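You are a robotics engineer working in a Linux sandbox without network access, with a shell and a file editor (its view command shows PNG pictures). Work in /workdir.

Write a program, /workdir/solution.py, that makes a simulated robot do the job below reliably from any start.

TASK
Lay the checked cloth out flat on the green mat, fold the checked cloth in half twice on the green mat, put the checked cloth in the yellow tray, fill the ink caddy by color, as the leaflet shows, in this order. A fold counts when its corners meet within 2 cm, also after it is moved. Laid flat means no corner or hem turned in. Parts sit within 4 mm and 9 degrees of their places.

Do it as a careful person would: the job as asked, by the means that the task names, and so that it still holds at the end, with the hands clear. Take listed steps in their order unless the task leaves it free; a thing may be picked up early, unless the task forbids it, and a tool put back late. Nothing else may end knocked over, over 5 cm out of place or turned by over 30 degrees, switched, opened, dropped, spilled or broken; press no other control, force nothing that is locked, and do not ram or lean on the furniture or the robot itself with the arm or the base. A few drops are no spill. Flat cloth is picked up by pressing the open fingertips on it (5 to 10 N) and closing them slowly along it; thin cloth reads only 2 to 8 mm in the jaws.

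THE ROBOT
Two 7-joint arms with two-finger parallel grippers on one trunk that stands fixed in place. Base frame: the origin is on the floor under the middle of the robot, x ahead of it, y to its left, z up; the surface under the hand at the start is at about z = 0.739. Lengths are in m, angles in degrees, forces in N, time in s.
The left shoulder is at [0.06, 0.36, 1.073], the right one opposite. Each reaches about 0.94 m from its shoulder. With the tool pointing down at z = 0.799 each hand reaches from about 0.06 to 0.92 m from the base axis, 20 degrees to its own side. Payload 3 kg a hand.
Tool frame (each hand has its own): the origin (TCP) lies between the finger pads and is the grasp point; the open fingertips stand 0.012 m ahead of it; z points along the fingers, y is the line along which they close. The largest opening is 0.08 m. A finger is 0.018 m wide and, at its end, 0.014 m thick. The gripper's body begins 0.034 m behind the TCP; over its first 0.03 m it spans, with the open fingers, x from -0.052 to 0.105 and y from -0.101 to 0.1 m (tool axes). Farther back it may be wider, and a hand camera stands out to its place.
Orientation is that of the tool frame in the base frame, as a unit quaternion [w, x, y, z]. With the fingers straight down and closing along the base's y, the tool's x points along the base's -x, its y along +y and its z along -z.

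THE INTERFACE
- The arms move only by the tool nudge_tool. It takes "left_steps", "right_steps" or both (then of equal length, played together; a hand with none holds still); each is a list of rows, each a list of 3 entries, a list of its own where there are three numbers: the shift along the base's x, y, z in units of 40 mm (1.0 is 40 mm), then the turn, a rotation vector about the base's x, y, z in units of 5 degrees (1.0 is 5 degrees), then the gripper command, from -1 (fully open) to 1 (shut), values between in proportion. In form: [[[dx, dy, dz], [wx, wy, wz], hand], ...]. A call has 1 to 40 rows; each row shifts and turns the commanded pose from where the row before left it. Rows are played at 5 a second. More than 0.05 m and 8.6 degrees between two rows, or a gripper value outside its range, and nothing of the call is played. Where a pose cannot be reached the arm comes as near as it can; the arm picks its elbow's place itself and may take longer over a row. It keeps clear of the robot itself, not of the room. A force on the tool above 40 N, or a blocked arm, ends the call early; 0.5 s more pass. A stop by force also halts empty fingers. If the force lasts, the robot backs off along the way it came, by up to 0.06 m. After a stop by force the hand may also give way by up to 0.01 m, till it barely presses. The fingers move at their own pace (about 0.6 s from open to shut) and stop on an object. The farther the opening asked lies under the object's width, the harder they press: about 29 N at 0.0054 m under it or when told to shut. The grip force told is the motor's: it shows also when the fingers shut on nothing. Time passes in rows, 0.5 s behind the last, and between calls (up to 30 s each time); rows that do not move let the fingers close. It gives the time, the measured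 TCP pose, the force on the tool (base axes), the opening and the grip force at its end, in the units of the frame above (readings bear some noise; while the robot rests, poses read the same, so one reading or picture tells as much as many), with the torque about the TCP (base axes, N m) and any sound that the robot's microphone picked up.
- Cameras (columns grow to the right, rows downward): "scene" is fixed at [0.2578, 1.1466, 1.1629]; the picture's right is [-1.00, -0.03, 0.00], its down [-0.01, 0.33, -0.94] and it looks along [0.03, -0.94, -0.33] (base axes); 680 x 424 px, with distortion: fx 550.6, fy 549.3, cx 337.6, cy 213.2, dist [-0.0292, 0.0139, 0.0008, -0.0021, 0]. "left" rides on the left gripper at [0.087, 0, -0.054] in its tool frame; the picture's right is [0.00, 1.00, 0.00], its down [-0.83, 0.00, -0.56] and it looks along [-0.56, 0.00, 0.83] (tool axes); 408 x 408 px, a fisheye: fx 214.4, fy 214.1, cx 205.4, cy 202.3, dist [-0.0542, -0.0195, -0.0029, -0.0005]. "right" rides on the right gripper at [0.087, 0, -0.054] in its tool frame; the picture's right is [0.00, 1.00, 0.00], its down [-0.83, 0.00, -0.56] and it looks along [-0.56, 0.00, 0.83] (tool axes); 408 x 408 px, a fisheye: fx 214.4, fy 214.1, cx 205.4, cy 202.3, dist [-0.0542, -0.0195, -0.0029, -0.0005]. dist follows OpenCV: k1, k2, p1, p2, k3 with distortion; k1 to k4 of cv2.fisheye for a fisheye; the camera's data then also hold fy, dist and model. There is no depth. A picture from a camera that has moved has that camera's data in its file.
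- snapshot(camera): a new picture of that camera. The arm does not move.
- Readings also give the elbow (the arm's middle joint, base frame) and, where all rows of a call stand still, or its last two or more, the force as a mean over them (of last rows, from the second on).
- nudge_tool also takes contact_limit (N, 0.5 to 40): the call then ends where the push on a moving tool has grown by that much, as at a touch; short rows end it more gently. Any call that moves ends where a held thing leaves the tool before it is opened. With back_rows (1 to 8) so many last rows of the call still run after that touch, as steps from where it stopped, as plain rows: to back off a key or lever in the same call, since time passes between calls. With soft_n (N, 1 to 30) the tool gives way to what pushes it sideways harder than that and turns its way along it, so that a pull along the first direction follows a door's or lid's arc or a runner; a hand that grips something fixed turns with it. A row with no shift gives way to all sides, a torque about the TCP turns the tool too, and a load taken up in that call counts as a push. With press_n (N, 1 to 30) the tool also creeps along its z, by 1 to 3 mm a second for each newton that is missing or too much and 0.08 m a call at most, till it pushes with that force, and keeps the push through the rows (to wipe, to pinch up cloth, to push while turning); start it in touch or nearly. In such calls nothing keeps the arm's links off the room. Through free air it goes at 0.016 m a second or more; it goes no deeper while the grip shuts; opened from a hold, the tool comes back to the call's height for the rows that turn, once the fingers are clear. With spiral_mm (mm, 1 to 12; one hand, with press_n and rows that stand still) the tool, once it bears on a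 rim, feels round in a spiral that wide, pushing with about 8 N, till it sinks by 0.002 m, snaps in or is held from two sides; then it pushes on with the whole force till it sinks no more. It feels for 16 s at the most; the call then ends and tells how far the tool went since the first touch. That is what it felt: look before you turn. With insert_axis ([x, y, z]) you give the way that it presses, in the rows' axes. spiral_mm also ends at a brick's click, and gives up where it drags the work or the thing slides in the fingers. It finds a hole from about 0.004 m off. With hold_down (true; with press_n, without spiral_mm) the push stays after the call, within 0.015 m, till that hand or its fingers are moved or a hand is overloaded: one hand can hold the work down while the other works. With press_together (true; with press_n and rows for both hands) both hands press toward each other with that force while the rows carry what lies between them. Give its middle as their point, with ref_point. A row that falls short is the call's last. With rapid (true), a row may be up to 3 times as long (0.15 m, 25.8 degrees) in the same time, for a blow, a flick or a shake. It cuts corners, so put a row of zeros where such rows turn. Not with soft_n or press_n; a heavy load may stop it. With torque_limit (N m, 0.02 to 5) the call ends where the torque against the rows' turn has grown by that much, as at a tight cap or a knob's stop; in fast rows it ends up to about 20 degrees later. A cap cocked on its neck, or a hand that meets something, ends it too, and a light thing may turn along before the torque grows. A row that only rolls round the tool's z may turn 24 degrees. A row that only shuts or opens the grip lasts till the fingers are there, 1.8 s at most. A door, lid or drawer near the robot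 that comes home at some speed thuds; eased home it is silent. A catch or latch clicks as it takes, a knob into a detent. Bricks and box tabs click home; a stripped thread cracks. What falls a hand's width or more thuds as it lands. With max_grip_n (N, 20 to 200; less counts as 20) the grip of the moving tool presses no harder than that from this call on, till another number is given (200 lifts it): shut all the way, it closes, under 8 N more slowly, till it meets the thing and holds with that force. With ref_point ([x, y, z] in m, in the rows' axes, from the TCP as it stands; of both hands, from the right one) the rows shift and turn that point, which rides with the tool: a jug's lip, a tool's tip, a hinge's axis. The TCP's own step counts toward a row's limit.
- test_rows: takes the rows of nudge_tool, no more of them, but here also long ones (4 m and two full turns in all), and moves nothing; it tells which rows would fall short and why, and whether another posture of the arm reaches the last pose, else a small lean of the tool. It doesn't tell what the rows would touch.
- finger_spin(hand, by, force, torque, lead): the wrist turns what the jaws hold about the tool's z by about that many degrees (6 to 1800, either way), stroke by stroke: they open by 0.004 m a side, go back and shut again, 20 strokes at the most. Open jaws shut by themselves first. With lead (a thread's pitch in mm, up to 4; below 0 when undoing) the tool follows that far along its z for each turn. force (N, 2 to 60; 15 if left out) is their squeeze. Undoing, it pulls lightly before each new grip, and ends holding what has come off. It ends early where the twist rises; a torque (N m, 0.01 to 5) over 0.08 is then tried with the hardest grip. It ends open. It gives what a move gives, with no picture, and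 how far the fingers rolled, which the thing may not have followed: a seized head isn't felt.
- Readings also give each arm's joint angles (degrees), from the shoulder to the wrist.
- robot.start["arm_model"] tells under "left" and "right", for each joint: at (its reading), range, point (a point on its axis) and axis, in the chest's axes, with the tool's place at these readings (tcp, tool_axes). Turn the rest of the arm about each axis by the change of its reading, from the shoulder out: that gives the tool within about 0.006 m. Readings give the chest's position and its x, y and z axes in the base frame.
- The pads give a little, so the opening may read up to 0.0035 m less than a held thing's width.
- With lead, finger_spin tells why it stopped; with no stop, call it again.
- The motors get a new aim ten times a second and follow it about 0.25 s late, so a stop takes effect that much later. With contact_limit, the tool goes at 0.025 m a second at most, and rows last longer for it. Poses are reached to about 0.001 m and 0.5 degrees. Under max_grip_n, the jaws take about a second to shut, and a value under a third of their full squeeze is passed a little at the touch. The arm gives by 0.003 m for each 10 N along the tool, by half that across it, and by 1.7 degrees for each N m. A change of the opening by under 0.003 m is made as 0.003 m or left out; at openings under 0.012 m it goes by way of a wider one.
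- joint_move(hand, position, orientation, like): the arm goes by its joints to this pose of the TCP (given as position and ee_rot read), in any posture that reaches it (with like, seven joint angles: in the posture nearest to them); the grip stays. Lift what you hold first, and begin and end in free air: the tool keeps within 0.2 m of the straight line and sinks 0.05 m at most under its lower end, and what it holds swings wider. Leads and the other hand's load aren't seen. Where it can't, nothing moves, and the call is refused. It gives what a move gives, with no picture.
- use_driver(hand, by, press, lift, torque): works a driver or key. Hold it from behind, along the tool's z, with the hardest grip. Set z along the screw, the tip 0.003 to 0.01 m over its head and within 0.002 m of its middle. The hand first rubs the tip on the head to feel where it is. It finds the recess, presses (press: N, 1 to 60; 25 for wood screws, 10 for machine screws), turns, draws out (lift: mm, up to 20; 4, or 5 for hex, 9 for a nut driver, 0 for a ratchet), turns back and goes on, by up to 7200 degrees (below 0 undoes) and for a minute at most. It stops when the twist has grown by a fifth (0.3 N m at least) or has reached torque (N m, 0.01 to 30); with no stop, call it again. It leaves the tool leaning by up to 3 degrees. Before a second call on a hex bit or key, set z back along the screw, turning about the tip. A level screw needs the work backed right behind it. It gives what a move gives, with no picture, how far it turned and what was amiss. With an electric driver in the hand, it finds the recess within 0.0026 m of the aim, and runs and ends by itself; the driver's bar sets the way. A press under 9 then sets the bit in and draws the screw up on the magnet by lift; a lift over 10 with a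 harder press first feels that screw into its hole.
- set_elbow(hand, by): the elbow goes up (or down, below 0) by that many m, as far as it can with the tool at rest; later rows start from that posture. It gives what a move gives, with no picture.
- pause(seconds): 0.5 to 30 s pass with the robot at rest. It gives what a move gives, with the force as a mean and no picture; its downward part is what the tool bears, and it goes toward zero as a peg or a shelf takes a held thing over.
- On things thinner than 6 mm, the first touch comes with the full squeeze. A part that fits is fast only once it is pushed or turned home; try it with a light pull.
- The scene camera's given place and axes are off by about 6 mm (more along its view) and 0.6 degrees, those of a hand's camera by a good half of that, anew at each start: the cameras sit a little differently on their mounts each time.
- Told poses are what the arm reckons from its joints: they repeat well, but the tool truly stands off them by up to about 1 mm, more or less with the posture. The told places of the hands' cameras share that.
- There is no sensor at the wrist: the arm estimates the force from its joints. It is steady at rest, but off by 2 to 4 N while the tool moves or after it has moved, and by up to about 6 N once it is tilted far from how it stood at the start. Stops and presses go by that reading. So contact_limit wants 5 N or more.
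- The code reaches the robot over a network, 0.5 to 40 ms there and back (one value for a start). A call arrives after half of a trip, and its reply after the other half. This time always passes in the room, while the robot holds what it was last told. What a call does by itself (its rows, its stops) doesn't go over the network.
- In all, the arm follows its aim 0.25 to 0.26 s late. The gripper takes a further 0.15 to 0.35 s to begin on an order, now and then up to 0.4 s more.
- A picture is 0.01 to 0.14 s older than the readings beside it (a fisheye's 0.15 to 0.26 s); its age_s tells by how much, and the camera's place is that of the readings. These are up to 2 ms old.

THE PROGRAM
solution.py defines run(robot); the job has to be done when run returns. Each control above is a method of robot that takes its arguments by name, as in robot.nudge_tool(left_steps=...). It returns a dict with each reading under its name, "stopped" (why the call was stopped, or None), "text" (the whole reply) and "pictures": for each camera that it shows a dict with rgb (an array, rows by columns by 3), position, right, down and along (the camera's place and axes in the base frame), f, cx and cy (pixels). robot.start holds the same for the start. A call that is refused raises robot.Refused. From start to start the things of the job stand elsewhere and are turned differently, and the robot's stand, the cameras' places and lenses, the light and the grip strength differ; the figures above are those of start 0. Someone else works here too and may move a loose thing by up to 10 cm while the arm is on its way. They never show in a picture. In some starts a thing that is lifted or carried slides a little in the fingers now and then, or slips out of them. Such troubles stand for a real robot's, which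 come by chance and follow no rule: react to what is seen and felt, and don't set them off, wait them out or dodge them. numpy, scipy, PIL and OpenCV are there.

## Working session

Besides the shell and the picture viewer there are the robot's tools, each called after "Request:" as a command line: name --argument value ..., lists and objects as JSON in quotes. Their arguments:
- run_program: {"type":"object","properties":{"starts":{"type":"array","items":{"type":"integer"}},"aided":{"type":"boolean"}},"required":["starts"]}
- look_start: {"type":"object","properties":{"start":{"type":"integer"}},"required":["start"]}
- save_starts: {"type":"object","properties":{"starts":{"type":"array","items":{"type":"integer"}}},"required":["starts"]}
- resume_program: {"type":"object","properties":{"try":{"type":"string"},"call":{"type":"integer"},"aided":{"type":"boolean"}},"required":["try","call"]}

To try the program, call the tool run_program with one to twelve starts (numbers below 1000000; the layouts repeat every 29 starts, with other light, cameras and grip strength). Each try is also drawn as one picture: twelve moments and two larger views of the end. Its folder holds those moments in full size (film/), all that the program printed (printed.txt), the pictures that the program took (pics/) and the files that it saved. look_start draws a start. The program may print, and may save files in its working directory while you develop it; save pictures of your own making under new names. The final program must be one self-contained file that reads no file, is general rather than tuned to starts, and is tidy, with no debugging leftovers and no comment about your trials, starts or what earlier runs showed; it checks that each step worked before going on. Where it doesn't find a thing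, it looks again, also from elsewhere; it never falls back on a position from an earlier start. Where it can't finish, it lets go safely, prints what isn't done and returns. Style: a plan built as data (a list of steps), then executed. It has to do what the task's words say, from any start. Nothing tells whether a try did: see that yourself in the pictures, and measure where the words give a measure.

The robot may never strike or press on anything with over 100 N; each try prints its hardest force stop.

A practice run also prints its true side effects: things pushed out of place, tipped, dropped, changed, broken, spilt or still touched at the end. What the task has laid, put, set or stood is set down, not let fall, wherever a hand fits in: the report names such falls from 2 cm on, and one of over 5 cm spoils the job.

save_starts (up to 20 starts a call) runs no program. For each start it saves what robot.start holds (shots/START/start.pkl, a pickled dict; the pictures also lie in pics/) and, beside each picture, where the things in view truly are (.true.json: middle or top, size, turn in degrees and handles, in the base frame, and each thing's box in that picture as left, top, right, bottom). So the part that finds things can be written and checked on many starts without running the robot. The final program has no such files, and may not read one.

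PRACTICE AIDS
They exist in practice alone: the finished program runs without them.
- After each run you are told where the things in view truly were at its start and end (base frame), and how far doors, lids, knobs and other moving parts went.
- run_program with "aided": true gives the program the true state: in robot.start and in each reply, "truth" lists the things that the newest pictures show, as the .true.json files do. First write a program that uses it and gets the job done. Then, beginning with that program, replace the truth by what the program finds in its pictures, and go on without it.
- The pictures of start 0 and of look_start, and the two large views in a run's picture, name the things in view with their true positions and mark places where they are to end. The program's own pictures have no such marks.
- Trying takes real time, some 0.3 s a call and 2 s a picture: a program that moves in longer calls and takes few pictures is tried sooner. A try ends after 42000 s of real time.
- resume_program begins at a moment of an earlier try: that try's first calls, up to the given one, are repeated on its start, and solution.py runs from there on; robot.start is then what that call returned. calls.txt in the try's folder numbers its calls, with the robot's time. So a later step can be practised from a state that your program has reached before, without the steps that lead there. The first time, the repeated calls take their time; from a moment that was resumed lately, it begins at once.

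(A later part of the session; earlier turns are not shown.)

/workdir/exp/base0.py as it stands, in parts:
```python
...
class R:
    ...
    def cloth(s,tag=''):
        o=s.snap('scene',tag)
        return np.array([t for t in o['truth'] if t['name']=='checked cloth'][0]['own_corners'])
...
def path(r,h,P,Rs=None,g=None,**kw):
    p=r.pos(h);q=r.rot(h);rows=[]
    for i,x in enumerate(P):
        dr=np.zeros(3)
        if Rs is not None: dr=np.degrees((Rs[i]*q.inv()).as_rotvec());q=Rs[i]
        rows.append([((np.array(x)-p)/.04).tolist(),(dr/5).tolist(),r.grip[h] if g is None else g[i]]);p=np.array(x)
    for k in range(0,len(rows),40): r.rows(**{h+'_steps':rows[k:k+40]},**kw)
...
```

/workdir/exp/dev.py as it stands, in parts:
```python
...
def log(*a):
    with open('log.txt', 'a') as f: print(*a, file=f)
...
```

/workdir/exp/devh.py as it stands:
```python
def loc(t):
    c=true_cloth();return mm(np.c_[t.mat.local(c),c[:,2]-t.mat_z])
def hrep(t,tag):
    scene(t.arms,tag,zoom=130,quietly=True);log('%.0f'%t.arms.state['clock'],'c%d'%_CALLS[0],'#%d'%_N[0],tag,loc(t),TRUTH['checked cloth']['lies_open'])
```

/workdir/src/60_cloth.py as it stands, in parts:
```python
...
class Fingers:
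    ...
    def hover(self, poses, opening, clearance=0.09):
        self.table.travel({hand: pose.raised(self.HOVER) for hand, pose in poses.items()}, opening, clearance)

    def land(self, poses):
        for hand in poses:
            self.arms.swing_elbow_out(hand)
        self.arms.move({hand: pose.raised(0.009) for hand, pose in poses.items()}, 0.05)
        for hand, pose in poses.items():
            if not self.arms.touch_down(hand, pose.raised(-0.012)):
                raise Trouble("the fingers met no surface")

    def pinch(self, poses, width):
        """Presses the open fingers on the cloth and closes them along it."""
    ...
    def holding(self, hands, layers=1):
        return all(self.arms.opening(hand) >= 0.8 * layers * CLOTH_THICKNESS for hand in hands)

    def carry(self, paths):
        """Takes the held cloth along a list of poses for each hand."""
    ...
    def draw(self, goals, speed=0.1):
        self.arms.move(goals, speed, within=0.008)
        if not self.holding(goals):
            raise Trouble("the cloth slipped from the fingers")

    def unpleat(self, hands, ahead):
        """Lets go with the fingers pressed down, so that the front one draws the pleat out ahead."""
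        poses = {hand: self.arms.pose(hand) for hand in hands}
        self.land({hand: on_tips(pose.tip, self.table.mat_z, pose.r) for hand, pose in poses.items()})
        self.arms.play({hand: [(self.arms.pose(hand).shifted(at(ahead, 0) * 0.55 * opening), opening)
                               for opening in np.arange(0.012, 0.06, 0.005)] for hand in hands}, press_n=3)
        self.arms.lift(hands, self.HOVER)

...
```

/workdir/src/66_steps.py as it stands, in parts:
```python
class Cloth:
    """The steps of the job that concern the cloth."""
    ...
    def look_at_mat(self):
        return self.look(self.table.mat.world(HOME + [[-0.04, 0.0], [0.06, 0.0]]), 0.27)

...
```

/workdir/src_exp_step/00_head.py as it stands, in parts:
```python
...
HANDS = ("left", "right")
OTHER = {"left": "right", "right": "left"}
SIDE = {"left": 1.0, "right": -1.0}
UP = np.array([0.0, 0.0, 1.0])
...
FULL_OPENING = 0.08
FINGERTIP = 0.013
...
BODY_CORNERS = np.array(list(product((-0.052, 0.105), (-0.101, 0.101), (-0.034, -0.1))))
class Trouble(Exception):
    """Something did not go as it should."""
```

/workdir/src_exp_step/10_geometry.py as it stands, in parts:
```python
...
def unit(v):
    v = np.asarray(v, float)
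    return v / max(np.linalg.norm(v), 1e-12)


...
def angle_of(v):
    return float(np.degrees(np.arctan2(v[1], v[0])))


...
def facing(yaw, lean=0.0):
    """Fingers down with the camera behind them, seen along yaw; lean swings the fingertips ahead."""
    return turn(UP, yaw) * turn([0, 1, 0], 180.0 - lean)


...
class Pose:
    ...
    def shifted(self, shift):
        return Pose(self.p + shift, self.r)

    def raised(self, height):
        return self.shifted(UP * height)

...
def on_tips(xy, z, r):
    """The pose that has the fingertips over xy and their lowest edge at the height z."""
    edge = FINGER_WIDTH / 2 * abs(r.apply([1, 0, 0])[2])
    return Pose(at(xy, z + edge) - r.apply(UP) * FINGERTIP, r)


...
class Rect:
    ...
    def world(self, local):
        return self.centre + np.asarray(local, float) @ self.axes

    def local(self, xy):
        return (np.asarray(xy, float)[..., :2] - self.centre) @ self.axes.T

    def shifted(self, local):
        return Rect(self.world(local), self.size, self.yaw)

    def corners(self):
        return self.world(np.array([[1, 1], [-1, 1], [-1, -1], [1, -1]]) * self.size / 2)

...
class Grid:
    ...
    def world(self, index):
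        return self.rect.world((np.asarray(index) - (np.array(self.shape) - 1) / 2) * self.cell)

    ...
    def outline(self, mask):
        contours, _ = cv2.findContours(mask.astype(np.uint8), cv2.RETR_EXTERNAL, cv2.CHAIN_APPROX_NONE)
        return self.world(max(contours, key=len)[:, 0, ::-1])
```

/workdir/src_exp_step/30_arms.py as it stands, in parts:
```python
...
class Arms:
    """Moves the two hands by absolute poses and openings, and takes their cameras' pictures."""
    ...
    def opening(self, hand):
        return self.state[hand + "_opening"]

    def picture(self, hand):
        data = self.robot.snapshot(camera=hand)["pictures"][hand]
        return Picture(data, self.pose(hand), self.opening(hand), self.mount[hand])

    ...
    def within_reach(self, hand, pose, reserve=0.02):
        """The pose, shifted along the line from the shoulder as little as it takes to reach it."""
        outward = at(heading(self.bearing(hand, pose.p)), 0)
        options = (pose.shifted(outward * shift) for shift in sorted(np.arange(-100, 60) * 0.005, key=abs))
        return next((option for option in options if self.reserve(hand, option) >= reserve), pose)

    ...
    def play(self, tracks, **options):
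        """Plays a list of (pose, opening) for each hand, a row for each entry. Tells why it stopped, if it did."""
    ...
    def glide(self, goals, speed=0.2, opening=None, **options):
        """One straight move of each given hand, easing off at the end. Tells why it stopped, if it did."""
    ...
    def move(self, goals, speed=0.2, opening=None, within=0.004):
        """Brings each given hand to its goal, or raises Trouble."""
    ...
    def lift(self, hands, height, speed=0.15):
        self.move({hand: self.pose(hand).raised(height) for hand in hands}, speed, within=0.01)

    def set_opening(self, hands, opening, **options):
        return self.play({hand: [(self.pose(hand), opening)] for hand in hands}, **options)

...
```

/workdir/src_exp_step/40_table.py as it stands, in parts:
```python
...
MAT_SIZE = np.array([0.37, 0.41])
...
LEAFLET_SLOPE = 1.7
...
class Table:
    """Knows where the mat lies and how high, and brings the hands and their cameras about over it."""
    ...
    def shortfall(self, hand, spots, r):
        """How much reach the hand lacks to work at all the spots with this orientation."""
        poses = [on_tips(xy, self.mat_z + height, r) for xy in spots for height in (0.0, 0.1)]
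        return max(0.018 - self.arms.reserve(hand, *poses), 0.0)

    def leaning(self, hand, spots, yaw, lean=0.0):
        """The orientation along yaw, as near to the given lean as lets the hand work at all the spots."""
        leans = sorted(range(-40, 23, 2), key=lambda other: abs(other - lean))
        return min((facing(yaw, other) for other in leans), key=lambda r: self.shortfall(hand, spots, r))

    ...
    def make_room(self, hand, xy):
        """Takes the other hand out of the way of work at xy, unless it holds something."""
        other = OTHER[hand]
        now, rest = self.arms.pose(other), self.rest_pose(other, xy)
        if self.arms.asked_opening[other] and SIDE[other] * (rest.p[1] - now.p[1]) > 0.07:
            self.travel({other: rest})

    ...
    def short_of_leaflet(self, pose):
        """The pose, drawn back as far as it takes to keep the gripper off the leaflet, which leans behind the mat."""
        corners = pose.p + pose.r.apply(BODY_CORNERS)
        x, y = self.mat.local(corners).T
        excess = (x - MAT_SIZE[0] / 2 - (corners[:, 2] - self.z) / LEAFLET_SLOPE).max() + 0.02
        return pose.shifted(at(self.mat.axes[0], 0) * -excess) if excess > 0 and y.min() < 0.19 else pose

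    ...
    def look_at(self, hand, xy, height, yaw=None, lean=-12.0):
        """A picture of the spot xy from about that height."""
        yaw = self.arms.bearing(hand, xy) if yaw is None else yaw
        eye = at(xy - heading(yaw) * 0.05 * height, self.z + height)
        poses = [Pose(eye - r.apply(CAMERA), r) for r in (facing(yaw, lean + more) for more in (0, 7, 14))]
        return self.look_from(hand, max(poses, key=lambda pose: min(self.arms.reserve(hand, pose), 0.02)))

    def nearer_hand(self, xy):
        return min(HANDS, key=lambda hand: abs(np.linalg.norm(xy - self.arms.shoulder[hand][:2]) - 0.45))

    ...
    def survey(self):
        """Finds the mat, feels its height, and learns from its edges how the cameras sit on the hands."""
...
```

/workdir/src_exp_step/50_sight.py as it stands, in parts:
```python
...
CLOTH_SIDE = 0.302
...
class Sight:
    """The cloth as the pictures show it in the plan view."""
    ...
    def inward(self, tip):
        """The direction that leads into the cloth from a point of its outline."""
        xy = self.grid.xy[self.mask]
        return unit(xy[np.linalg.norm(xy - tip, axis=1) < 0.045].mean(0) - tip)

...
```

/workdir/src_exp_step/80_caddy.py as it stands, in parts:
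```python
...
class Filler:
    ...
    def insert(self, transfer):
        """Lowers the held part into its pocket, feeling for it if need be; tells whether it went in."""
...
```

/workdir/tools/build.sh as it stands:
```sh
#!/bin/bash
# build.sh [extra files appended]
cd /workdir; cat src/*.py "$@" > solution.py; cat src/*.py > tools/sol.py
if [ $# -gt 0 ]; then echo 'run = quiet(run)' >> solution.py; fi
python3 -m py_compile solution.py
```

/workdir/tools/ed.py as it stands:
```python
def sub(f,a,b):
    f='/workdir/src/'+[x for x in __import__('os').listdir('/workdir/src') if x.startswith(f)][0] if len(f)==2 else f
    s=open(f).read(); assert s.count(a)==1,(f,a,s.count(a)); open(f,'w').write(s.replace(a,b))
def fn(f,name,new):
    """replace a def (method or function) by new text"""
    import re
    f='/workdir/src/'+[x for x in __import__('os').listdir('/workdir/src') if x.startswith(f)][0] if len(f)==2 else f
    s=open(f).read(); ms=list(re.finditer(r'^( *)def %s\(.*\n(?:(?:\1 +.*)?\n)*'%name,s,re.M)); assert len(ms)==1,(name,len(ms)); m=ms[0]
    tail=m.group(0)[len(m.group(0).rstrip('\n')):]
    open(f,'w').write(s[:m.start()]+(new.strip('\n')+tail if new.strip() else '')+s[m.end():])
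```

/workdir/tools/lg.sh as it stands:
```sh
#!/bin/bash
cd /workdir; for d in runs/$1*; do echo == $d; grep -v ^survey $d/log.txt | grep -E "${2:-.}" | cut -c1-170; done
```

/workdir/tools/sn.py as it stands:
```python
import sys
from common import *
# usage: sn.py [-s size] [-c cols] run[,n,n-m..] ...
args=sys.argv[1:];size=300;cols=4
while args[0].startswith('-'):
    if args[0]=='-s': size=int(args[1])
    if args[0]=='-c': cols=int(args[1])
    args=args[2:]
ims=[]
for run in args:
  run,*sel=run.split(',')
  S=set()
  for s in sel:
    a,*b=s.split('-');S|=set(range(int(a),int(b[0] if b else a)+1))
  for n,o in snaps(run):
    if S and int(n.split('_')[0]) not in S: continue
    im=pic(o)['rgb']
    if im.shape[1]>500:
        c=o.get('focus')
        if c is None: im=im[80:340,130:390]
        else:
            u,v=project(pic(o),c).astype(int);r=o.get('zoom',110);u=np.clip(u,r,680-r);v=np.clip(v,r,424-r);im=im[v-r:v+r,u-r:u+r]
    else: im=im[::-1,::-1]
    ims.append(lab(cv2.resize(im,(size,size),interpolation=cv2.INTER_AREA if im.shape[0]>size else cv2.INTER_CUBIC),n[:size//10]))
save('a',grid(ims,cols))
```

View /workdir/v/a.png

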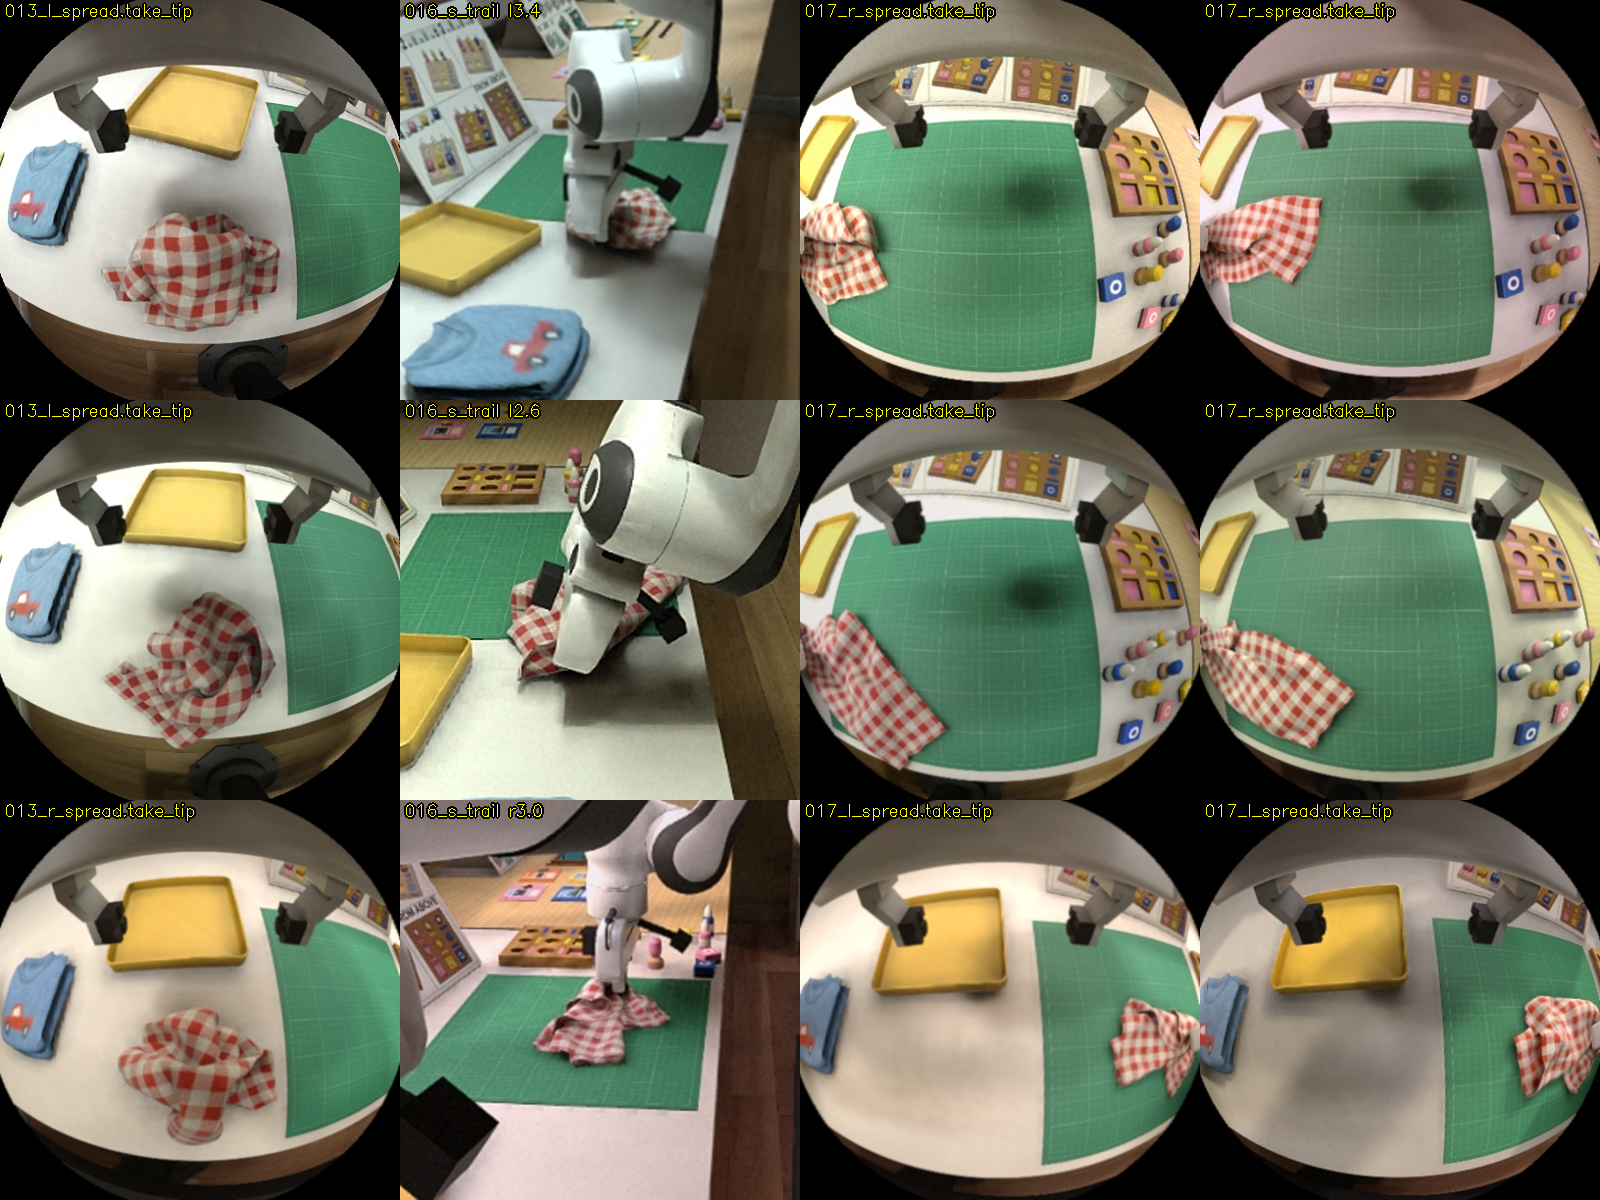

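```bash
cd /workdir && cat src/10_geometry.py | sed -n 1,110p; cat > exp/e82.py <<'EOF'
def run(robot):
    a=Arms(robot);t=Table(a);t.survey();c=Cloth(t);m=t.mat;f=c.fingers
    a.asked_opening={h:0.08 for h in HANDS}
    for k,(inw,width) in ((0,(0.035,0.05)),(1,(0.035,0.05)),(2,(0.028,0.044)),(3,(0.028,0.044)),(0,(0.022,0.06)),(1,(0.022,0.06))):
        s=c.look_at_mat();tip=s.corners()[k];d=s.inward(tip);spot=tip+inw*d
        hand='left' if k<2 else 'right'
        r=t.leaning(hand,[spot],angle_of(d));pose={hand:on_tips(spot,t.mat_z,r)}
        t.make_room(hand,spot)
        f.hover(pose,width,0.13);f.pinch(pose,width);o=a.opening(hand)
        a.lift([hand],0.08);a.picture(hand);log('corner',k,inw,width,o,a.opening(hand))
        f.unpleat([hand],np.zeros(2));a.picture(hand)
    c.look_at_mat()
EOF
tools/build.sh exp/dev.py exp/devh.py exp/e82.py
```

```text
# ---------------------------------------------------------------- geometry

def unit(v):
    v = np.asarray(v, float)
    return v / max(np.linalg.norm(v), 1e-12)


def heading(angle):
    return np.array([np.cos(np.radians(angle)), np.sin(np.radians(angle))])


def angle_of(v):
    return float(np.degrees(np.arctan2(v[1], v[0])))


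def wrap(angle, period=360.0):
    return (angle + period / 2) % period - period / 2


def at(xy, z):
    """Points of the plan view, lifted to the height z."""
    xy = np.asarray(xy, float)[..., :2]
    return np.concatenate([xy, np.broadcast_to(np.asarray(z, float)[..., None], xy[..., :1].shape)], -1)


def turn(axis, angle):
    return Rotation.from_rotvec(unit(axis) * np.radians(angle))


def facing(yaw, lean=0.0):
    """Fingers down with the camera behind them, seen along yaw; lean swings the fingertips ahead."""
    return turn(UP, yaw) * turn([0, 1, 0], 180.0 - lean)


@dataclass
class Pose:
    p: np.ndarray
    r: Rotation

    def shifted(self, shift):
        return Pose(self.p + shift, self.r)

    def raised(self, height):
        return self.shifted(UP * height)

    def turned(self, swing, pivot):
        return Pose(pivot + swing.apply(self.p - pivot), swing * self.r)

    def towards(self, other, share):
        swing = (other.r * self.r.inv()).as_rotvec()
        return Pose(self.p + (other.p - self.p) * share, Rotation.from_rotvec(swing * share) * self.r)

    def gap(self, other):
        """Distance and angle to another pose."""
        return np.linalg.norm(other.p - self.p), np.degrees((other.r * self.r.inv()).magnitude())

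    @property
    def yaw(self):
        return wrap(angle_of(self.r.apply([0, 1, 0])) - 90.0)

    @property
    def tip(self):
        return self.p + self.r.apply(UP) * FINGERTIP


def on_tips(xy, z, r):
    """The pose that has the fingertips over xy and their lowest edge at the height z."""
    edge = FINGER_WIDTH / 2 * abs(r.apply([1, 0, 0])[2])
    return Pose(at(xy, z + edge) - r.apply(UP) * FINGERTIP, r)


@dataclass
class Rect:
    """A rectangle in the plan view; size[0] lies along yaw."""
    centre: np.ndarray
    size: np.ndarray
    yaw: float

    @property
    def axes(self):
        return np.array([heading(self.yaw), heading(self.yaw + 90)])

    def world(self, local):
        return self.centre + np.asarray(local, float) @ self.axes

    def local(self, xy):
        return (np.asarray(xy, float)[..., :2] - self.centre) @ self.axes.T

    def shifted(self, local):
        return Rect(self.world(local), self.size, self.yaw)

    def corners(self):
        return self.world(np.array([[1, 1], [-1, 1], [-1, -1], [1, -1]]) * self.size / 2)

    def inset(self, xy):
        """How far points lie inside the rectangle; below 0 for those outside."""
        return (self.size / 2 - np.abs(self.local(xy))).min(-1)

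    def seen_along(self, yaw):
        """The same rectangle, described by the side that runs most nearly along yaw."""
        quarters = round(wrap(yaw - self.yaw) / 90)
        return Rect(self.centre, self.size[::-1] if quarters % 2 else self.size, wrap(self.yaw + 90 * quarters))

    @staticmethod
    def around(points):
        centre, size, yaw = cv2.minAreaRect(np.asarray(points, np.float32) * 1000)
        return Rect(np.array(centre) / 1000, np.array(size) / 1000, yaw)

    @staticmethod
    def along(outline):
```

Request:
resume_program --try "097_start4" --call 99 --aided true

```text
refused: try: one of 136_start275, 136_start280, 136_start282, 136_start278, 136_start283, 136_start279, 136_start286, 136_start300, 137_start254, 138_start254, 139_start254, 140_start254
```

```bash
cd /workdir && tools/lg.sh 141
```

```text
== runs/141*grep: runs/141*/log.txt: No such file or directory
```

```bash
cd /workdir && cat > src/63_heap.py <<'EOF'


class Spreader:
    """Passes a crumpled cloth from hand to hand until it hangs by two neighbouring corners, and lays it on the mat."""

    def __init__(self, fingers):
        self.fingers, self.table, self.arms = fingers, fingers.table, fingers.arms
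        self.lane = self.table.mat.shifted([0.0, 0.06])

    def is_clear(self, hand, pose):
        """Whether the gripper keeps off the leaflet, the things to the right of the mat and a hand that holds the cloth."""
        table, other = self.table, self.arms.pose(OTHER[hand])
        (x, y), z = table.mat.local(pose.body).T, pose.body[:, 2] - table.z
        across = unit(pose.p - other.p)
        return ((x - z / LEAFLET_SLOPE).max() < MAT_SIZE[0] / 2 and not np.any((y < -0.21) & (z < 0.07))
                and (self.arms.asked_opening[OTHER[hand]] or (pose.body @ across).min() > (other.body @ across).max() + 0.03))

    def grips(self, hand, sight, away_from, depth):
        """The poses in which the hand can pinch the cloth that deep inside its outline, the farthest from a point first."""
        table = self.table
        for tip in sight.outline[np.argsort(-np.linalg.norm(sight.outline - away_from, axis=1))[::5]]:
            inward = sight.inward(tip)
            spot = tip + depth * inward
            for swing in (0, 20, -20, 40, -40, 60, -60, 180):
                r = table.leaning(hand, [spot], angle_of(inward) + swing)
                pose = on_tips(spot, table.mat_z, r)
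                if table.mat.local(tip)[0] > table.edge and not table.shortfall(hand, [spot], r) and self.is_clear(hand, pose):
                    yield pose

    def take_tip(self, hand, sight, away_from):
        """Pinches the cloth as far as it can from a point; tells whether the hand got hold of it."""
        for depth, width in ((0.032, 0.05), (0.045, 0.07)):
            pose = next(self.grips(hand, sight, away_from, depth), None)
            if pose:
                self.table.make_room(hand, pose.p)
                self.fingers.hover({hand: pose}, width, 0.13)
                self.fingers.pinch({hand: pose}, width)
                if self.fingers.holding([hand]):
                    return True
                self.arms.move({hand: pose.raised(0.1)})
        self.arms.set_opening([hand], FULL_OPENING)
        return False

    def holding_pose(self, hand, x, aside, height):
        """The hand turned towards the other one, that far to its own side of the lane."""
        r = facing(self.lane.yaw - 90 * SIDE[hand], 12)
        return self.arms.within_reach(hand, on_tips(self.lane.world([x, aside * SIDE[hand]]), self.table.mat_z + height, r), 0.005)

    def lay(self, hands, start, bend, end):
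        """Lays the hanging cloth down trailing, on a way through three holding poses."""
        way = (*np.linspace(start, bend, 18, endpoint=False), *np.linspace(bend, end, 6))
        self.fingers.draw({hand: self.holding_pose(hand, *start) for hand in hands}, 0.15)
        self.fingers.carry({hand: [self.holding_pose(hand, *place) for place in way] for hand in hands})

    def trail(self, hand):
        """Lets the cloth hang from one hand and lays it across the mat, so that its lowest tip points to the other hand."""
        self.arms.lift([hand], 0.2)
        self.table.make_room(hand, self.lane.world([0.0, -0.21 * SIDE[hand]]))
        self.lay([hand], (-0.03, -0.21, 0.42), (-0.03, 0.1, 0.08), (-0.03, 0.15, 0.03))

    def stretch(self):
        """Lifts the cloth with both hands, draws it taut and lays it down, so that its lowest tip points ahead."""
        def half_span():
            return np.linalg.norm(self.arms.pose("left").tip - self.arms.pose("right").tip) / 2

        self.arms.lift(HANDS, 0.1)
        self.fingers.draw({hand: self.holding_pose(hand, 0.0, max(half_span() - 0.02, 0.07), 0.3) for hand in HANDS}, 0.15)
        self.arms.glide({hand: self.holding_pose(hand, 0.0, 0.7 * CLOTH_SIDE, 0.3) for hand in HANDS}, 0.025, contact_limit=6)
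        aside = half_span() - 0.006
        self.lay(HANDS, (0.12, aside, 0.27), (-0.09, aside, 0.05), (-0.14, aside, 0.015))

    def spread(self, sight):
        table, fingers, lane = self.table, self.fingers, self.lane
        hand = table.nearer_hand(sight.middle)
        if not self.take_tip(hand, sight, sight.middle):
            raise Trouble("the fingers get no hold of the cloth")
        for _ in range(10):
            free = OTHER[hand]
            if self.arms.asked_opening[free]:
                self.trail(hand)
                top = self.arms.pose(hand).p[:2]
            else:
                self.stretch()
                fingers.unpleat(free)
                top = lane.world([-1.0, 0.0])
            picture = table.look_at(free, lane.world([0.03, 0.17 * SIDE[free]]), 0.27, lane.yaw - 90 * SIDE[free])
            sight = Sight(table, [picture], 0.008)
            if sight.area > 0.78 * CLOTH_SIDE ** 2:
                return fingers.unpleat(hand)
            if not any(self.grips(free, sight, top, 0.032)):
                fingers.unpleat(hand)
            if self.take_tip(free, sight, top):
                hand = free
        raise Trouble("the cloth does not open out")
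EOF
grep -n "BODY_CORNERS\|unpleat" src/*.py
python3 - <<'EOF'
import sys; sys.path.insert(0,'tools')
from ed import *
sub('10','''        return self.p + self.r.apply(UP) * FINGERTIP
''','''        return self.p + self.r.apply(UP) * FINGERTIP

    @property
    def body(self):
        """The corners of a box round the gripper's body and camera."""
        return self.p + self.r.apply(BODY_CORNERS)
''')
sub('40','''        corners = pose.p + pose.r.apply(BODY_CORNERS)
        x, y = self.mat.local(corners).T
        excess = (x - MAT_SIZE[0] / 2 - (corners[:, 2] - self.z)''','''        x, y = self.mat.local(pose.body).T
        excess = (x - MAT_SIZE[0] / 2 - (pose.body[:, 2] - self.z)''')
fn('60','unpleat','''    def unpleat(self, hand):
        """Lets go with the fingers pressed down, so that they draw the pleat flat."""
        pose = self.arms.pose(hand)
        self.land({hand: on_tips(pose.tip, self.table.mat_z, pose.r)})
        self.arms.play({hand: [(self.arms.pose(hand), opening) for opening in np.arange(0.012, 0.06, 0.005)]}, press_n=3)
        self.arms.lift([hand], self.HOVER)
''')
EOF
cat > exp/e71.py <<'EOF'
def hwatch(cls,name):
    f=getattr(cls,name)
    def _w(self,*a,**k):
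        try: return f(self,*a,**k)
        finally:
            A=self.arms
            hrep(self.table,name+' '+' '.join('%s%.1f'%(h[0],1000*A.opening(h)) for h in HANDS if A.opening(h)<0.02)+(' span %.0f'%(1000*np.linalg.norm(A.pose('left').tip-A.pose('right').tip)) if name=='stretch' else ''))
    setattr(cls,name,_w)
for _n in ('take_tip','trail','stretch','spread'): hwatch(Spreader,_n)
for _n in ('pull_taut','square_up'): hwatch(Cloth,_n)
EOF
tools/build.sh exp/dev.py exp/devh.py exp/devc.py exp/e47.py exp/e71.py exp/e61.py; sed -n '/def unpleat/,/def pat/p' src/60_cloth.py
```

```text
src/00_head.py:28:BODY_CORNERS = np.array(list(product((-0.052, 0.105), (-0.101, 0.101), (-0.034, -0.1))))
src/40_table.py:166:        corners = pose.p + pose.r.apply(BODY_CORNERS)
src/60_cloth.py:76:    def unpleat(self, hands, ahead):
src/63_heap.py:84:                fingers.unpleat(free)
src/63_heap.py:89:                return fingers.unpleat(hand)
src/63_heap.py:91:                fingers.unpleat(hand)
src/80_caddy.py:8:    low, high = BODY_CORNERS.min(0), BODY_CORNERS.max(0)
src/80_caddy.py:12:    return min(fingers.min(), body.min(), pose.p[2] + pose.r.apply(BODY_CORNERS)[:, 2].min() - floor)
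    def unpleat(self, hand):
        """Lets go with the fingers pressed down, so that they draw the pleat flat."""
        pose = self.arms.pose(hand)
        self.land({hand: on_tips(pose.tip, self.table.mat_z, pose.r)})
        self.arms.play({hand: [(self.arms.pose(hand), opening) for opening in np.arange(0.012, 0.06, 0.005)]}, press_n=3)
        self.arms.lift([hand], self.HOVER)

    def let_go(self, hands, ahead):
        """Opens the fingers a little, towards the side that the held fold is to fall on."""
        self.arms.play({hand: [(self.arms.pose(hand).shifted(at(ahead, 0) * (opening / 2 - 0.004)), opening)
                               for opening in (0.012, 0.018, 0.024, 0.03)] for hand in hands})
        self.arms.lift(hands, 0.05)

    def pat(self, spots, yaw, layers):
```

Request:
run_program --starts '[4,15,20]' --aided true

```text
start 4: the program ran to its end; ended at 517 s after 281 calls; force stops 0; side effects: none; picture: runs/141_start4/film.png
truly, at the start (base frame, m): checked cloth middle [0.459, 0.283, 0.761], its own corners [[0.43, 0.4, 0.743], [0.415, 0.201, 0.745], [0.528, 0.315, 0.743], [0.445, 0.331, 0.752]], 25% lying open; green mat top [0.61, -0.038, 0.744], turned -83.0 degrees; yellow tray top [0.729, 0.317, 0.746], turned -102.0 degrees; pink ink cube middle [0.5, -0.355, 0.753], turned -6.0 degrees; pink dauber middle [0.592, -0.385, 0.768], turned -74.0 degrees; pink ink refill middle [0.61, -0.32, 0.772], turned -174.0 degrees; yellow ink cube middle [0.474, -0.425, 0.753], turned 15.0 degrees; yellow dauber middle [0.569, -0.329, 0.768], turned -80.0 degrees; yellow ink refill middle [0.499, -0.478, 0.772], turned 162.0 degrees; blue ink cube middle [0.558, -0.269, 0.753], turned 104.0 degrees; blue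 dauber middle [0.641, -0.384, 0.768], turned 95.0 degrees; blue ink refill middle [0.518, -0.402, 0.772], turned 6.0 degrees; oak ink caddy middle [0.744, -0.349, 0.753], turned -83.0 degrees; yellow tray middle [0.729, 0.317, 0.756], turned -102.0 degrees; folded blue baby t-shirt middle [0.537, 0.552, 0.771]; folded blue baby t-shirt middle [0.532, 0.546, 0.752]
truly, at the end (base frame, m): checked cloth middle [0.516, 0.024, 0.755], its own corners [[0.577, 0.09, 0.747], [0.477, 0.118, 0.76], [0.456, -0.142, 0.746], [0.462, 0.103, 0.785]], 29% lying open; green mat top [0.61, -0.038, 0.744], turned -83.0 degrees; yellow tray top [0.729, 0.317, 0.746], turned -102.0 degrees; pink ink cube middle [0.5, -0.355, 0.753], turned -6.0 degrees; pink ink refill middle [0.61, -0.32, 0.772], turned -174.0 degrees; yellow ink cube middle [0.474, -0.425, 0.753], turned 15.0 degrees; yellow dauber middle [0.569, -0.329, 0.768], turned -80.0 degrees; yellow ink refill middle [0.499, -0.478, 0.772], turned 162.0 degrees; blue ink cube middle [0.558, -0.269, 0.753], turned 104.0 degrees; blue dauber middle [0.641, -0.384, 0.768], turned 95.0 degrees; blue ink refill middle [0.518, -0.402, 0.772], turned 6.0 degrees; ink caddy leaflet middle [0.929, -0.032, 0.875], turned -89.0 degrees; folded blue baby t-shirt middle [0.537, 0.552, 0.771]; folded blue baby t-shirt middle [0.532, 0.546, 0.752]; yellow tray middle [0.729, 0.317, 0.756], turned -102.0 degrees; oak ink caddy middle [0.744, -0.349, 0.753], turned -83.0 degrees
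Trouble: the cloth does not open out
Not done: lay the cloth out flat on the mat

start 15: the program ran to its end; ended at 520 s after 276 calls; force stops 0; side effects: none; picture: runs/141_start15/film.png
truly, at the start (base frame, m): checked cloth middle [0.547, 0.201, 0.765], its own corners [[0.527, 0.331, 0.75], [0.519, 0.13, 0.749], [0.642, 0.208, 0.747], [0.578, 0.262, 0.747]], 26% lying open; green mat top [0.688, -0.1, 0.749], turned -86.0 degrees; yellow tray top [0.824, 0.239, 0.751], turned -95.0 degrees; pink ink cube middle [0.557, -0.442, 0.757], turned 174.0 degrees; pink dauber middle [0.677, -0.5, 0.773], turned -111.0 degrees; pink ink refill middle [0.663, -0.362, 0.777], turned -86.0 degrees; yellow ink cube middle [0.575, -0.513, 0.757], turned -66.0 degrees; yellow dauber middle [0.609, -0.378, 0.773], turned -64.0 degrees; yellow ink refill middle [0.675, -0.407, 0.777], turned -60.0 degrees; blue ink cube middle [0.546, -0.364, 0.757], turned -92.0 degrees; blue dauber middle [0.627, -0.434, 0.773], turned -62.0 degrees; blue ink refill middle [0.638, -0.322, 0.777], turned -125.0 degrees; yellow tray middle [0.824, 0.239, 0.761], turned -95.0 degrees
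truly, at the end (base frame, m): checked cloth middle [0.558, -0.057, 0.76], its own corners [[0.512, 0.081, 0.781], [0.608, -0.116, 0.752], [0.525, -0.149, 0.749], [0.544, 0.093, 0.761]], 31% lying open; green mat top [0.688, -0.1, 0.749], turned -86.0 degrees; yellow tray top [0.824, 0.239, 0.751], turned -95.0 degrees; pink ink cube middle [0.557, -0.442, 0.757], turned 174.0 degrees; pink dauber middle [0.677, -0.5, 0.773], turned -111.0 degrees; pink ink refill middle [0.663, -0.362, 0.777], turned -86.0 degrees; yellow ink cube middle [0.575, -0.513, 0.757], turned -66.0 degrees; yellow dauber middle [0.609, -0.378, 0.773], turned -64.0 degrees; yellow ink refill middle [0.675, -0.407, 0.777], turned -60.0 degrees; blue ink cube middle [0.546, -0.364, 0.757], turned -92.0 degrees; blue dauber middle [0.627, -0.434, 0.773], turned -62.0 degrees; blue ink refill middle [0.638, -0.322, 0.777], turned -125.0 degrees; ink caddy leaflet middle [1.036, -0.1, 0.879], turned -99.0 degrees; yellow tray middle [0.824, 0.239, 0.761], turned -95.0 degrees; folded blue baby t-shirt middle [0.645, 0.493, 0.775]; folded blue baby t-shirt middle [0.64, 0.486, 0.756]
Trouble: the cloth does not open out
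Not done: lay the cloth out flat on the mat

start 20: the program ran to its end; ended at 513 s after 280 calls; force stops 1, the hardest at 40 N; side effects: none; picture: runs/141_start20/film.png
truly, at the start (base frame, m): checked cloth middle [0.365, -0.148, 0.772], its own corners [[0.359, -0.089, 0.749], [0.354, -0.134, 0.746], [0.391, -0.185, 0.747], [0.411, -0.096, 0.746]], 22% lying open; green mat top [0.472, -0.456, 0.747], turned -86.0 degrees; yellow tray top [0.594, -0.098, 0.749], turned -84.0 degrees; pink ink cube middle [0.314, -0.757, 0.756], turned 128.0 degrees; pink dauber middle [0.401, -0.723, 0.771], turned -113.0 degrees; pink ink refill middle [0.326, -0.813, 0.775], turned 95.0 degrees; yellow ink cube middle [0.376, -0.866, 0.756], turned -80.0 degrees; yellow dauber middle [0.467, -0.869, 0.771], turned 129.0 degrees; yellow ink refill middle [0.474, -0.804, 0.775], turned 166.0 degrees; blue ink cube middle [0.314, -0.697, 0.756], turned 89.0 degrees; blue dauber middle [0.461, -0.751, 0.771], turned -101.0 degrees; blue ink refill middle [0.33, -0.9, 0.775], turned 113.0 degrees; folded blue baby t-shirt middle [0.429, 0.137, 0.774]; folded blue baby t-shirt middle [0.424, 0.13, 0.755]; oak ink caddy middle [0.589, -0.774, 0.756], turned -86.0 degrees; ink caddy leaflet middle [0.809, -0.489, 0.878], turned -95.0 degrees
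truly, at the end (base frame, m): checked cloth middle [0.349, -0.39, 0.754], its own corners [[0.334, -0.566, 0.756], [0.469, -0.416, 0.761], [0.303, -0.236, 0.746], [0.319, -0.376, 0.748]], 42% lying open; green mat top [0.472, -0.456, 0.747], turned -86.0 degrees; yellow tray top [0.594, -0.098, 0.749], turned -84.0 degrees; pink ink cube middle [0.314, -0.757, 0.756], turned 128.0 degrees; pink dauber middle [0.401, -0.723, 0.771], turned -113.0 degrees; pink ink refill middle [0.326, -0.813, 0.775], turned 95.0 degrees; yellow ink cube middle [0.376, -0.866, 0.756], turned -80.0 degrees; yellow dauber middle [0.467, -0.869, 0.771], turned 129.0 degrees; yellow ink refill middle [0.474, -0.804, 0.775], turned 166.0 degrees; blue ink cube middle [0.314, -0.697, 0.756], turned 89.0 degrees; blue dauber middle [0.461, -0.751, 0.771], turned -101.0 degrees; blue ink refill middle [0.33, -0.9, 0.775], turned 113.0 degrees; ink caddy leaflet middle [0.809, -0.489, 0.878], turned -95.0 degrees; folded blue baby t-shirt middle [0.429, 0.137, 0.774]; folded blue baby t-shirt middle [0.424, 0.13, 0.755]; yellow tray middle [0.594, -0.098, 0.759], turned -84.0 degrees
Trouble: the cloth does not open out
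Not done: lay the cloth out flat on the mat
```

```bash
cd /workdir && tools/lg.sh 141 | grep -v -E " pinch | unpleat " | cut -c1-150
```

```text
== runs/141_start15
>> Done: find the mat and the table's edge
   sight [12] at [-120,317] size [163,126] yaw -43.1 area 0.21 gaps [8,5,38,24]
66 c41 #14 take_tip l3.4 [[-136,433,33],[-156,242,3],[-28,311,0],[-96,378,0]] 0.23
81 c46 #15 trail l3.4 [[-30,247,51],[-46,33,2],[-65,-98,10],[25,72,3]] 0.38
   sight [16] at [-54,84] size [137,301] yaw -16.8 area 0.42 gaps [62,4,8,9]
99 c56 #18 take_tip l3.4 r2.6 [[-30,247,52],[-46,33,2],[-63,-80,31],[26,73,3]] 0.35
114 c62 #19 stretch l3.4 r2.6 span 355 [[-139,275,37],[20,56,9],[-140,-139,35],[7,93,10]] 0.39
   sight [21] at [-105,99] size [125,243] yaw 44.7 area 0.31 gaps [3,57,9,5]
148 c79 #23 take_tip l1.9 r2.6 [[-148,263,2],[31,35,9],[-140,-139,35],[10,70,27]] 0.45
162 c85 #24 stretch l1.8 r2.6 span 218 [[84,195,5],[59,-98,4],[-139,-69,36],[-142,194,27]] 0.7
   sight [26] at [-17,62] size [211,283] yaw -10.1 area 0.64 gaps [1,21,1,2]
197 c102 #28 take_tip l1.8 r2.1 [[120,168,7],[76,-82,4],[-109,-70,28],[-141,195,27]] 0.7
211 c108 #29 stretch l1.8 r2.1 span 242 [[-63,-68,4],[23,-95,2],[59,120,22],[-139,200,16]] 0.58
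   sight [31] at [-60,34] size [201,243] yaw -13.1 area 0.45 gaps [13,13,81,13]
242 c125 #33 take_tip l2.5 r2.1 [[-61,-73,4],[25,-109,2],[45,134,23],[-110,191,3]] 0.55
257 c131 #34 stretch l2.4 r2.1 span 273 [[-91,-55,2],[-3,34,2],[-163,225,26],[-76,112,5]] 0.33
   sight [36] at [-106,22] size [131,187] yaw -39.8 area 0.25 gaps [3,10,32,1]
284 c148 #38 take_tip l2.4 r2.5 [[-35,-29,2],[-19,48,2],[-163,223,25],[-68,122,2]] 0.36
298 c154 #39 stretch l2.4 r2.5 span 195 [[101,-60,2],[-134,-43,10],[-157,198,22],[-39,150,2]] 0.63
   sight [41] at [-42,65] size [173,294] yaw 24.0 area 0.52 gaps [41,0,38,9]
331 c171 #43 take_tip l2.1 r2.5 [[98,-23,2],[-134,-43,10],[-112,205,18],[-41,147,2]] 0.58
346 c177 #44 stretch l2.1 r2.5 span 258 [[-44,127,6],[-134,-74,12],[2,-2,17],[-60,207,39]] 0.39
   sight [46] at [-110,94] size [147,251] yaw 13.4 area 0.28 gaps [4,96,7,5]
375 c195 #48 take_tip l2.1 r2.5 [[-40,130,5],[-105,-34,5],[-26,-4,34],[-64,217,39]] 0.37
390 c201 #49 stretch l2.1 r2.5 span 245 [[-57,124,4],[-86,68,2],[-138,-84,35],[-28,141,3]] 0.27
   sight [51] at [-101,109] size [124,153] yaw -15.5 area 0.19 gaps [31,12,6,5]
416 c219 #53 take_tip l3.9 r2.5 [[-58,114,13],[-83,65,2],[-138,-84,34],[-32,132,26]] 0.25
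430 c225 #54 stretch l3.7 r2.5 span 212 [[-138,156,19],[-70,46,2],[-138,-69,35],[-135,190,24]] 0.27
   sight [56] at [-107,70] size [96,245] yaw 8.7 area 0.18 gaps [1,68,0,28]
455 c241 #58 take_tip l3.7 r6.5 [[-138,156,19],[-82,42,2],[-100,-64,30],[-135,190,24]] 0.26
470 c247 #59 stretch l3.7 r2.6 span 255 [[-139,178,19],[-82,-11,7],[-166,-36,2],[-135,212,23]] 0.26
   sight [61] at [-127,124] size [117,144] yaw 0.6 area 0.18 gaps [29,9,5,19]
503 c265 #63 take_tip l2.7 r2.6 [[-164,194,34],[-82,-12,7],[-168,-37,2],[-127,200,14]] 0.29
503 c266 #64 spread l2.7 r2.6 [[-164,194,34],[-82,-12,7],[-168,-37,2],[-127,200,14]] 0.29
>> Trouble: the cloth does not open out
   sight [65, 66] at [-129,45] size [90,306] yaw 4.3 area 0.30 gaps [23,3,5,29]
>> Not done: lay the cloth out flat on the mat
== runs/141_start20
>> Done: find the mat and the table's edge
   sight [12] at [-87,315] size [121,140] yaw -43.9 area 0.18 gaps [27,1,17,4]
67 c41 #14 take_tip r4.6 [[-67,379,2],[-95,328,0],[-63,276,1],[-20,369,0]] 0.21
80 c45 #15 trail r4.6 [[-67,-33,17],[-49,107,2],[7,140,5],[-74,-15,4]] 0.24
   sight [16] at [-14,-9] size [92,277] yaw -11.5 area 0.28 gaps [15,13,23,21]
99 c56 #18 take_tip l2.6 r4.6 [[-68,-33,17],[-37,122,2],[7,133,31],[-74,-14,4]] 0.22
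114 c62 #19 stretch l2.6 r4.6 span 293 [[-120,-14,5],[34,52,5],[-139,233,30],[-76,-29,3]] 0.42
   sight [21] at [-79,18] size [152,233] yaw -37.3 area 0.36 gaps [11,5,30,51]
145 c80 #23 take_tip l2.6 r2.6 [[-103,0,3],[27,61,44],[-139,233,29],[-72,-17,2]] 0.47
159 c86 #24 stretch l2.6 r2.6 span 212 [[98,-103,2],[-128,-62,47],[-139,190,24],[70,174,2]] 0.71
   sight [26] at [-29,40] size [245,260] yaw -3.8 area 0.67 gaps [35,6,19,4]
188 c104 #28 take_tip l2.3 r2.6 [[95,-104,2],[-127,-62,47],[-116,191,11],[52,154,36]] 0.68
204 c110 #29 stretch l2.3 r2.6 span 341 [[39,44,2],[-127,-128,44],[-128,95,6],[-135,251,41]] 0.52
   sight [31] at [-92,33] size [141,254] yaw -42.0 area 0.38 gaps [7,8,44,4]
230 c128 #33 take_tip l2.3 r3.0 [[27,68,12],[-120,-108,2],[-120,114,4],[-134,251,41]] 0.54
244 c134 #34 stretch l2.3 r3.0 span 222 [[-139,-61,15],[82,-85,8],[69,192,2],[-135,192,37]] 0.71
   sight [36] at [-38,70] size [220,272] yaw -5.7 area 0.66 gaps [18,20,18,11]
279 c151 #38 take_tip l3.0 r3.0 [[-139,-61,15],[83,-71,8],[51,188,19],[-100,194,19]] 0.66
294 c157 #39 stretch l3.0 r3.0 span 367 [[-139,-134,15],[5,56,13],[-148,270,29],[-63,45,2]] 0.38
   !! 300.5 spread._w.unpleat stopped in row 9 (right hand): the force on the tool passed its limit at 40 N (the readings are from after the
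   sight [41] at [-91,57] size [95,230] yaw -42.1 area 0.22 gaps [18,7,46,6]
326 c175 #43 take_tip l3.0 r4.0 [[-125,-71,14],[-15,86,31],[-148,269,28],[-61,65,2]] 0.37
341 c181 #44 stretch l2.6 r3.0 span 238 [[79,-69,10],[-137,-55,40],[-150,203,22],[65,205,4]] 0.67
   sight [46] at [-44,71] size [220,263] yaw 1.6 area 0.64 gaps [5,28,1,8]
368 c198 #48 take_tip l2.6 r3.0 [[72,-68,9],[-138,-55,40],[-114,206,8],[71,193,20]] 0.64
384 c204 #49 stretch l2.6 r3.0 span 382 [[10,46,2],[-139,-126,40],[-55,103,8],[-131,290,6]] 0.39
   sight [51] at [-54,160] size [78,161] yaw 15.2 area 0.13 gaps [40,4,2,2]
411 c222 #53 take_tip l2.6 r3.0 [[-5,102,12],[-171,137,37],[-25,141,8],[-130,290,7]] 0.29
426 c228 #54 stretch l2.6 r3.0 span 225 [[-139,-61,15],[66,-74,10],[62,201,2],[-135,203,3]] 0.69
   sight [56] at [-37,70] size [219,267] yaw -4.6 area 0.64 gaps [13,16,2,3]
452 c245 #58 take_tip l3.0 r3.0 [[-140,-61,15],[74,-56,10],[66,199,7],[-103,198,6]] 0.63
467 c251 #59 stretch l3.0 r3.0 span 364 [[-139,-130,15],[-4,66,15],[-144,279,7],[-150,88,2]] 0.36
   sight [61] at [-107,86] size [85,252] yaw -25.4 area 0.21 gaps [17,6,37,5]
496 c269 #63 take_tip l3.0 r2.3 [[-127,-54,10],[-12,89,15],[-145,280,7],[-150,128,2]] 0.37
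496 c270 #64 spread l3.0 r2.3 [[-127,-54,10],[-12,89,15],[-145,280,7],[-150,128,2]] 0.37
>> Trouble: the cloth does not open out
   sight [65, 66] at [-102,71] size [137,285] yaw -8.2 area 0.39 gaps [47,5,30,63]
>> Not done: lay the cloth out flat on the mat
== runs/141_start4
>> Done: find the mat and the table's edge
   sight [12] at [-115,329] size [126,158] yaw 40.3 area 0.21 gaps [2,33,7,24]
69 c43 #14 take_tip l4.8 [[-127,457,6],[-165,260,2],[-39,361,-1],[-126,384,-1]] 0.26
84 c48 #15 trail l4.8 [[-34,255,14],[-49,43,1],[49,90,2],[-40,134,1]] 0.3
   sight [16] at [-22,98] size [111,275] yaw 5.3 area 0.32 gaps [37,31,14,20]
104 c59 #18 take_tip l4.8 r2.9 [[-34,255,15],[-37,45,1],[58,69,3],[-40,133,1]] 0.26
118 c65 #19 stretch l4.8 r2.6 span 239 [[-151,225,2],[-21,-3,11],[-43,-72,7],[-41,196,6]] 0.39
   sight [21] at [-104,71] size [144,239] yaw -4.1 area 0.30 gaps [2,12,67,4]
143 c81 #23 take_tip l2.4 r2.6 [[-143,234,1],[-21,-3,7],[-45,-75,9],[-29,174,30]] 0.39
157 c87 #24 stretch l2.4 r2.6 span 250 [[39,143,7],[-21,-90,8],[-50,-45,30],[-134,215,29]] 0.47
   sight [26] at [-69,37] size [155,243] yaw -12.7 area 0.38 gaps [9,26,21,22]
184 c103 #28 take_tip l2.4 r2.4 [[58,157,1],[24,-58,9],[-8,-11,20],[-135,214,29]] 0.48
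199 c109 #29 stretch l2.4 r2.4 span 269 [[-10,-20,1],[-73,-106,1],[-136,-47,26],[-134,224,27]] 0.37
   sight [31] at [-101,46] size [103,257] yaw 21.3 area 0.24 gaps [4,46,13,16]
246 c135 #34 take_tip l2.9 r2.4 [[1,-27,1],[-76,-114,1],[-136,-56,23],[-93,191,14]] 0.33
260 c141 #35 stretch l2.9 r2.4 span 169 [[-10,28,1],[-78,-74,1],[-138,4,35],[-111,242,12]] 0.34
   sight [37] at [-88,25] size [154,147] yaw 19.4 area 0.21 gaps [14,7,12,61]
288 c158 #39 take_tip l2.9 r2.4 [[6,64,1],[-70,-65,28],[-133,8,32],[-111,241,13]] 0.35
303 c164 #40 stretch l2.9 r2.4 span 263 [[-33,65,1],[-146,-100,25],[-191,63,10],[-112,284,2]] 0.37
   sight [42] at [-104,145] size [162,195] yaw -0.2 area 0.29 gaps [72,1,1,3]
326 c180 #44 take_tip l1.9 r2.4 [[-16,81,11],[-145,-99,26],[-212,71,-122],[-152,273,30]] 0.52
341 c186 #45 stretch l1.9 r2.4 span 232 [[-110,177,5],[-147,-83,26],[95,-15,14],[43,259,-1]] 0.74
   sight [47] at [-50,82] size [251,259] yaw 9.9 area 0.60 gaps [33,88,3,11]
374 c203 #49 take_tip l1.9 r2.4 [[-110,177,4],[-164,-77,1],[93,-19,28],[47,247,0]] 0.73
389 c209 #50 stretch l1.9 r2.4 span 334 [[-111,224,-1],[4,77,7],[-149,-142,28],[-4,98,14]] 0.35
   sight [52] at [-109,97] size [113,229] yaw 37.4 area 0.25 gaps [2,46,11,27]
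417 c226 #54 take_tip l4.3 r2.4 [[-97,194,3],[-14,86,22],[-149,-142,27],[-14,93,37]] 0.34
432 c232 #55 stretch l4.3 r2.4 span 230 [[-8,160,2],[-139,189,25],[-149,-90,28],[-140,180,45]] 0.3
   sight [57] at [-72,77] size [78,292] yaw -36.9 area 0.23 gaps [6,27,34,10]
458 c248 #59 take_tip l4.3 r4.6 [[-12,163,5],[-139,188,25],[-126,-81,1],[-141,178,45]] 0.31
471 c254 #60 stretch l2.6 r4.3 span 204 [[-3,127,2],[-140,165,25],[-170,-62,5],[-140,156,44]] 0.3
   sight [62] at [-58,107] size [187,107] yaw 4.3 area 0.21 gaps [4,2,24,29]
501 c270 #64 take_tip l4.8 r4.3 [[-10,125,7],[-105,170,13],[-170,-63,5],[-117,159,42]] 0.24
501 c271 #65 spread l4.8 r4.3 [[-10,125,7],[-105,170,13],[-170,-63,5],[-117,159,42]] 0.24
>> Trouble: the cloth does not open out
   sight [66, 67] at [-81,45] size [140,233] yaw -5.0 area 0.27 gaps [6,4,2,97]
>> Not done: lay the cloth out flat on the mat
```

```bash
cd /workdir/tools && python3 sn.py -s 400 -c 4 141_start15,21,26 141_start20,21,26 141_start4,16,21,26,47
```

```text
(no output)
```

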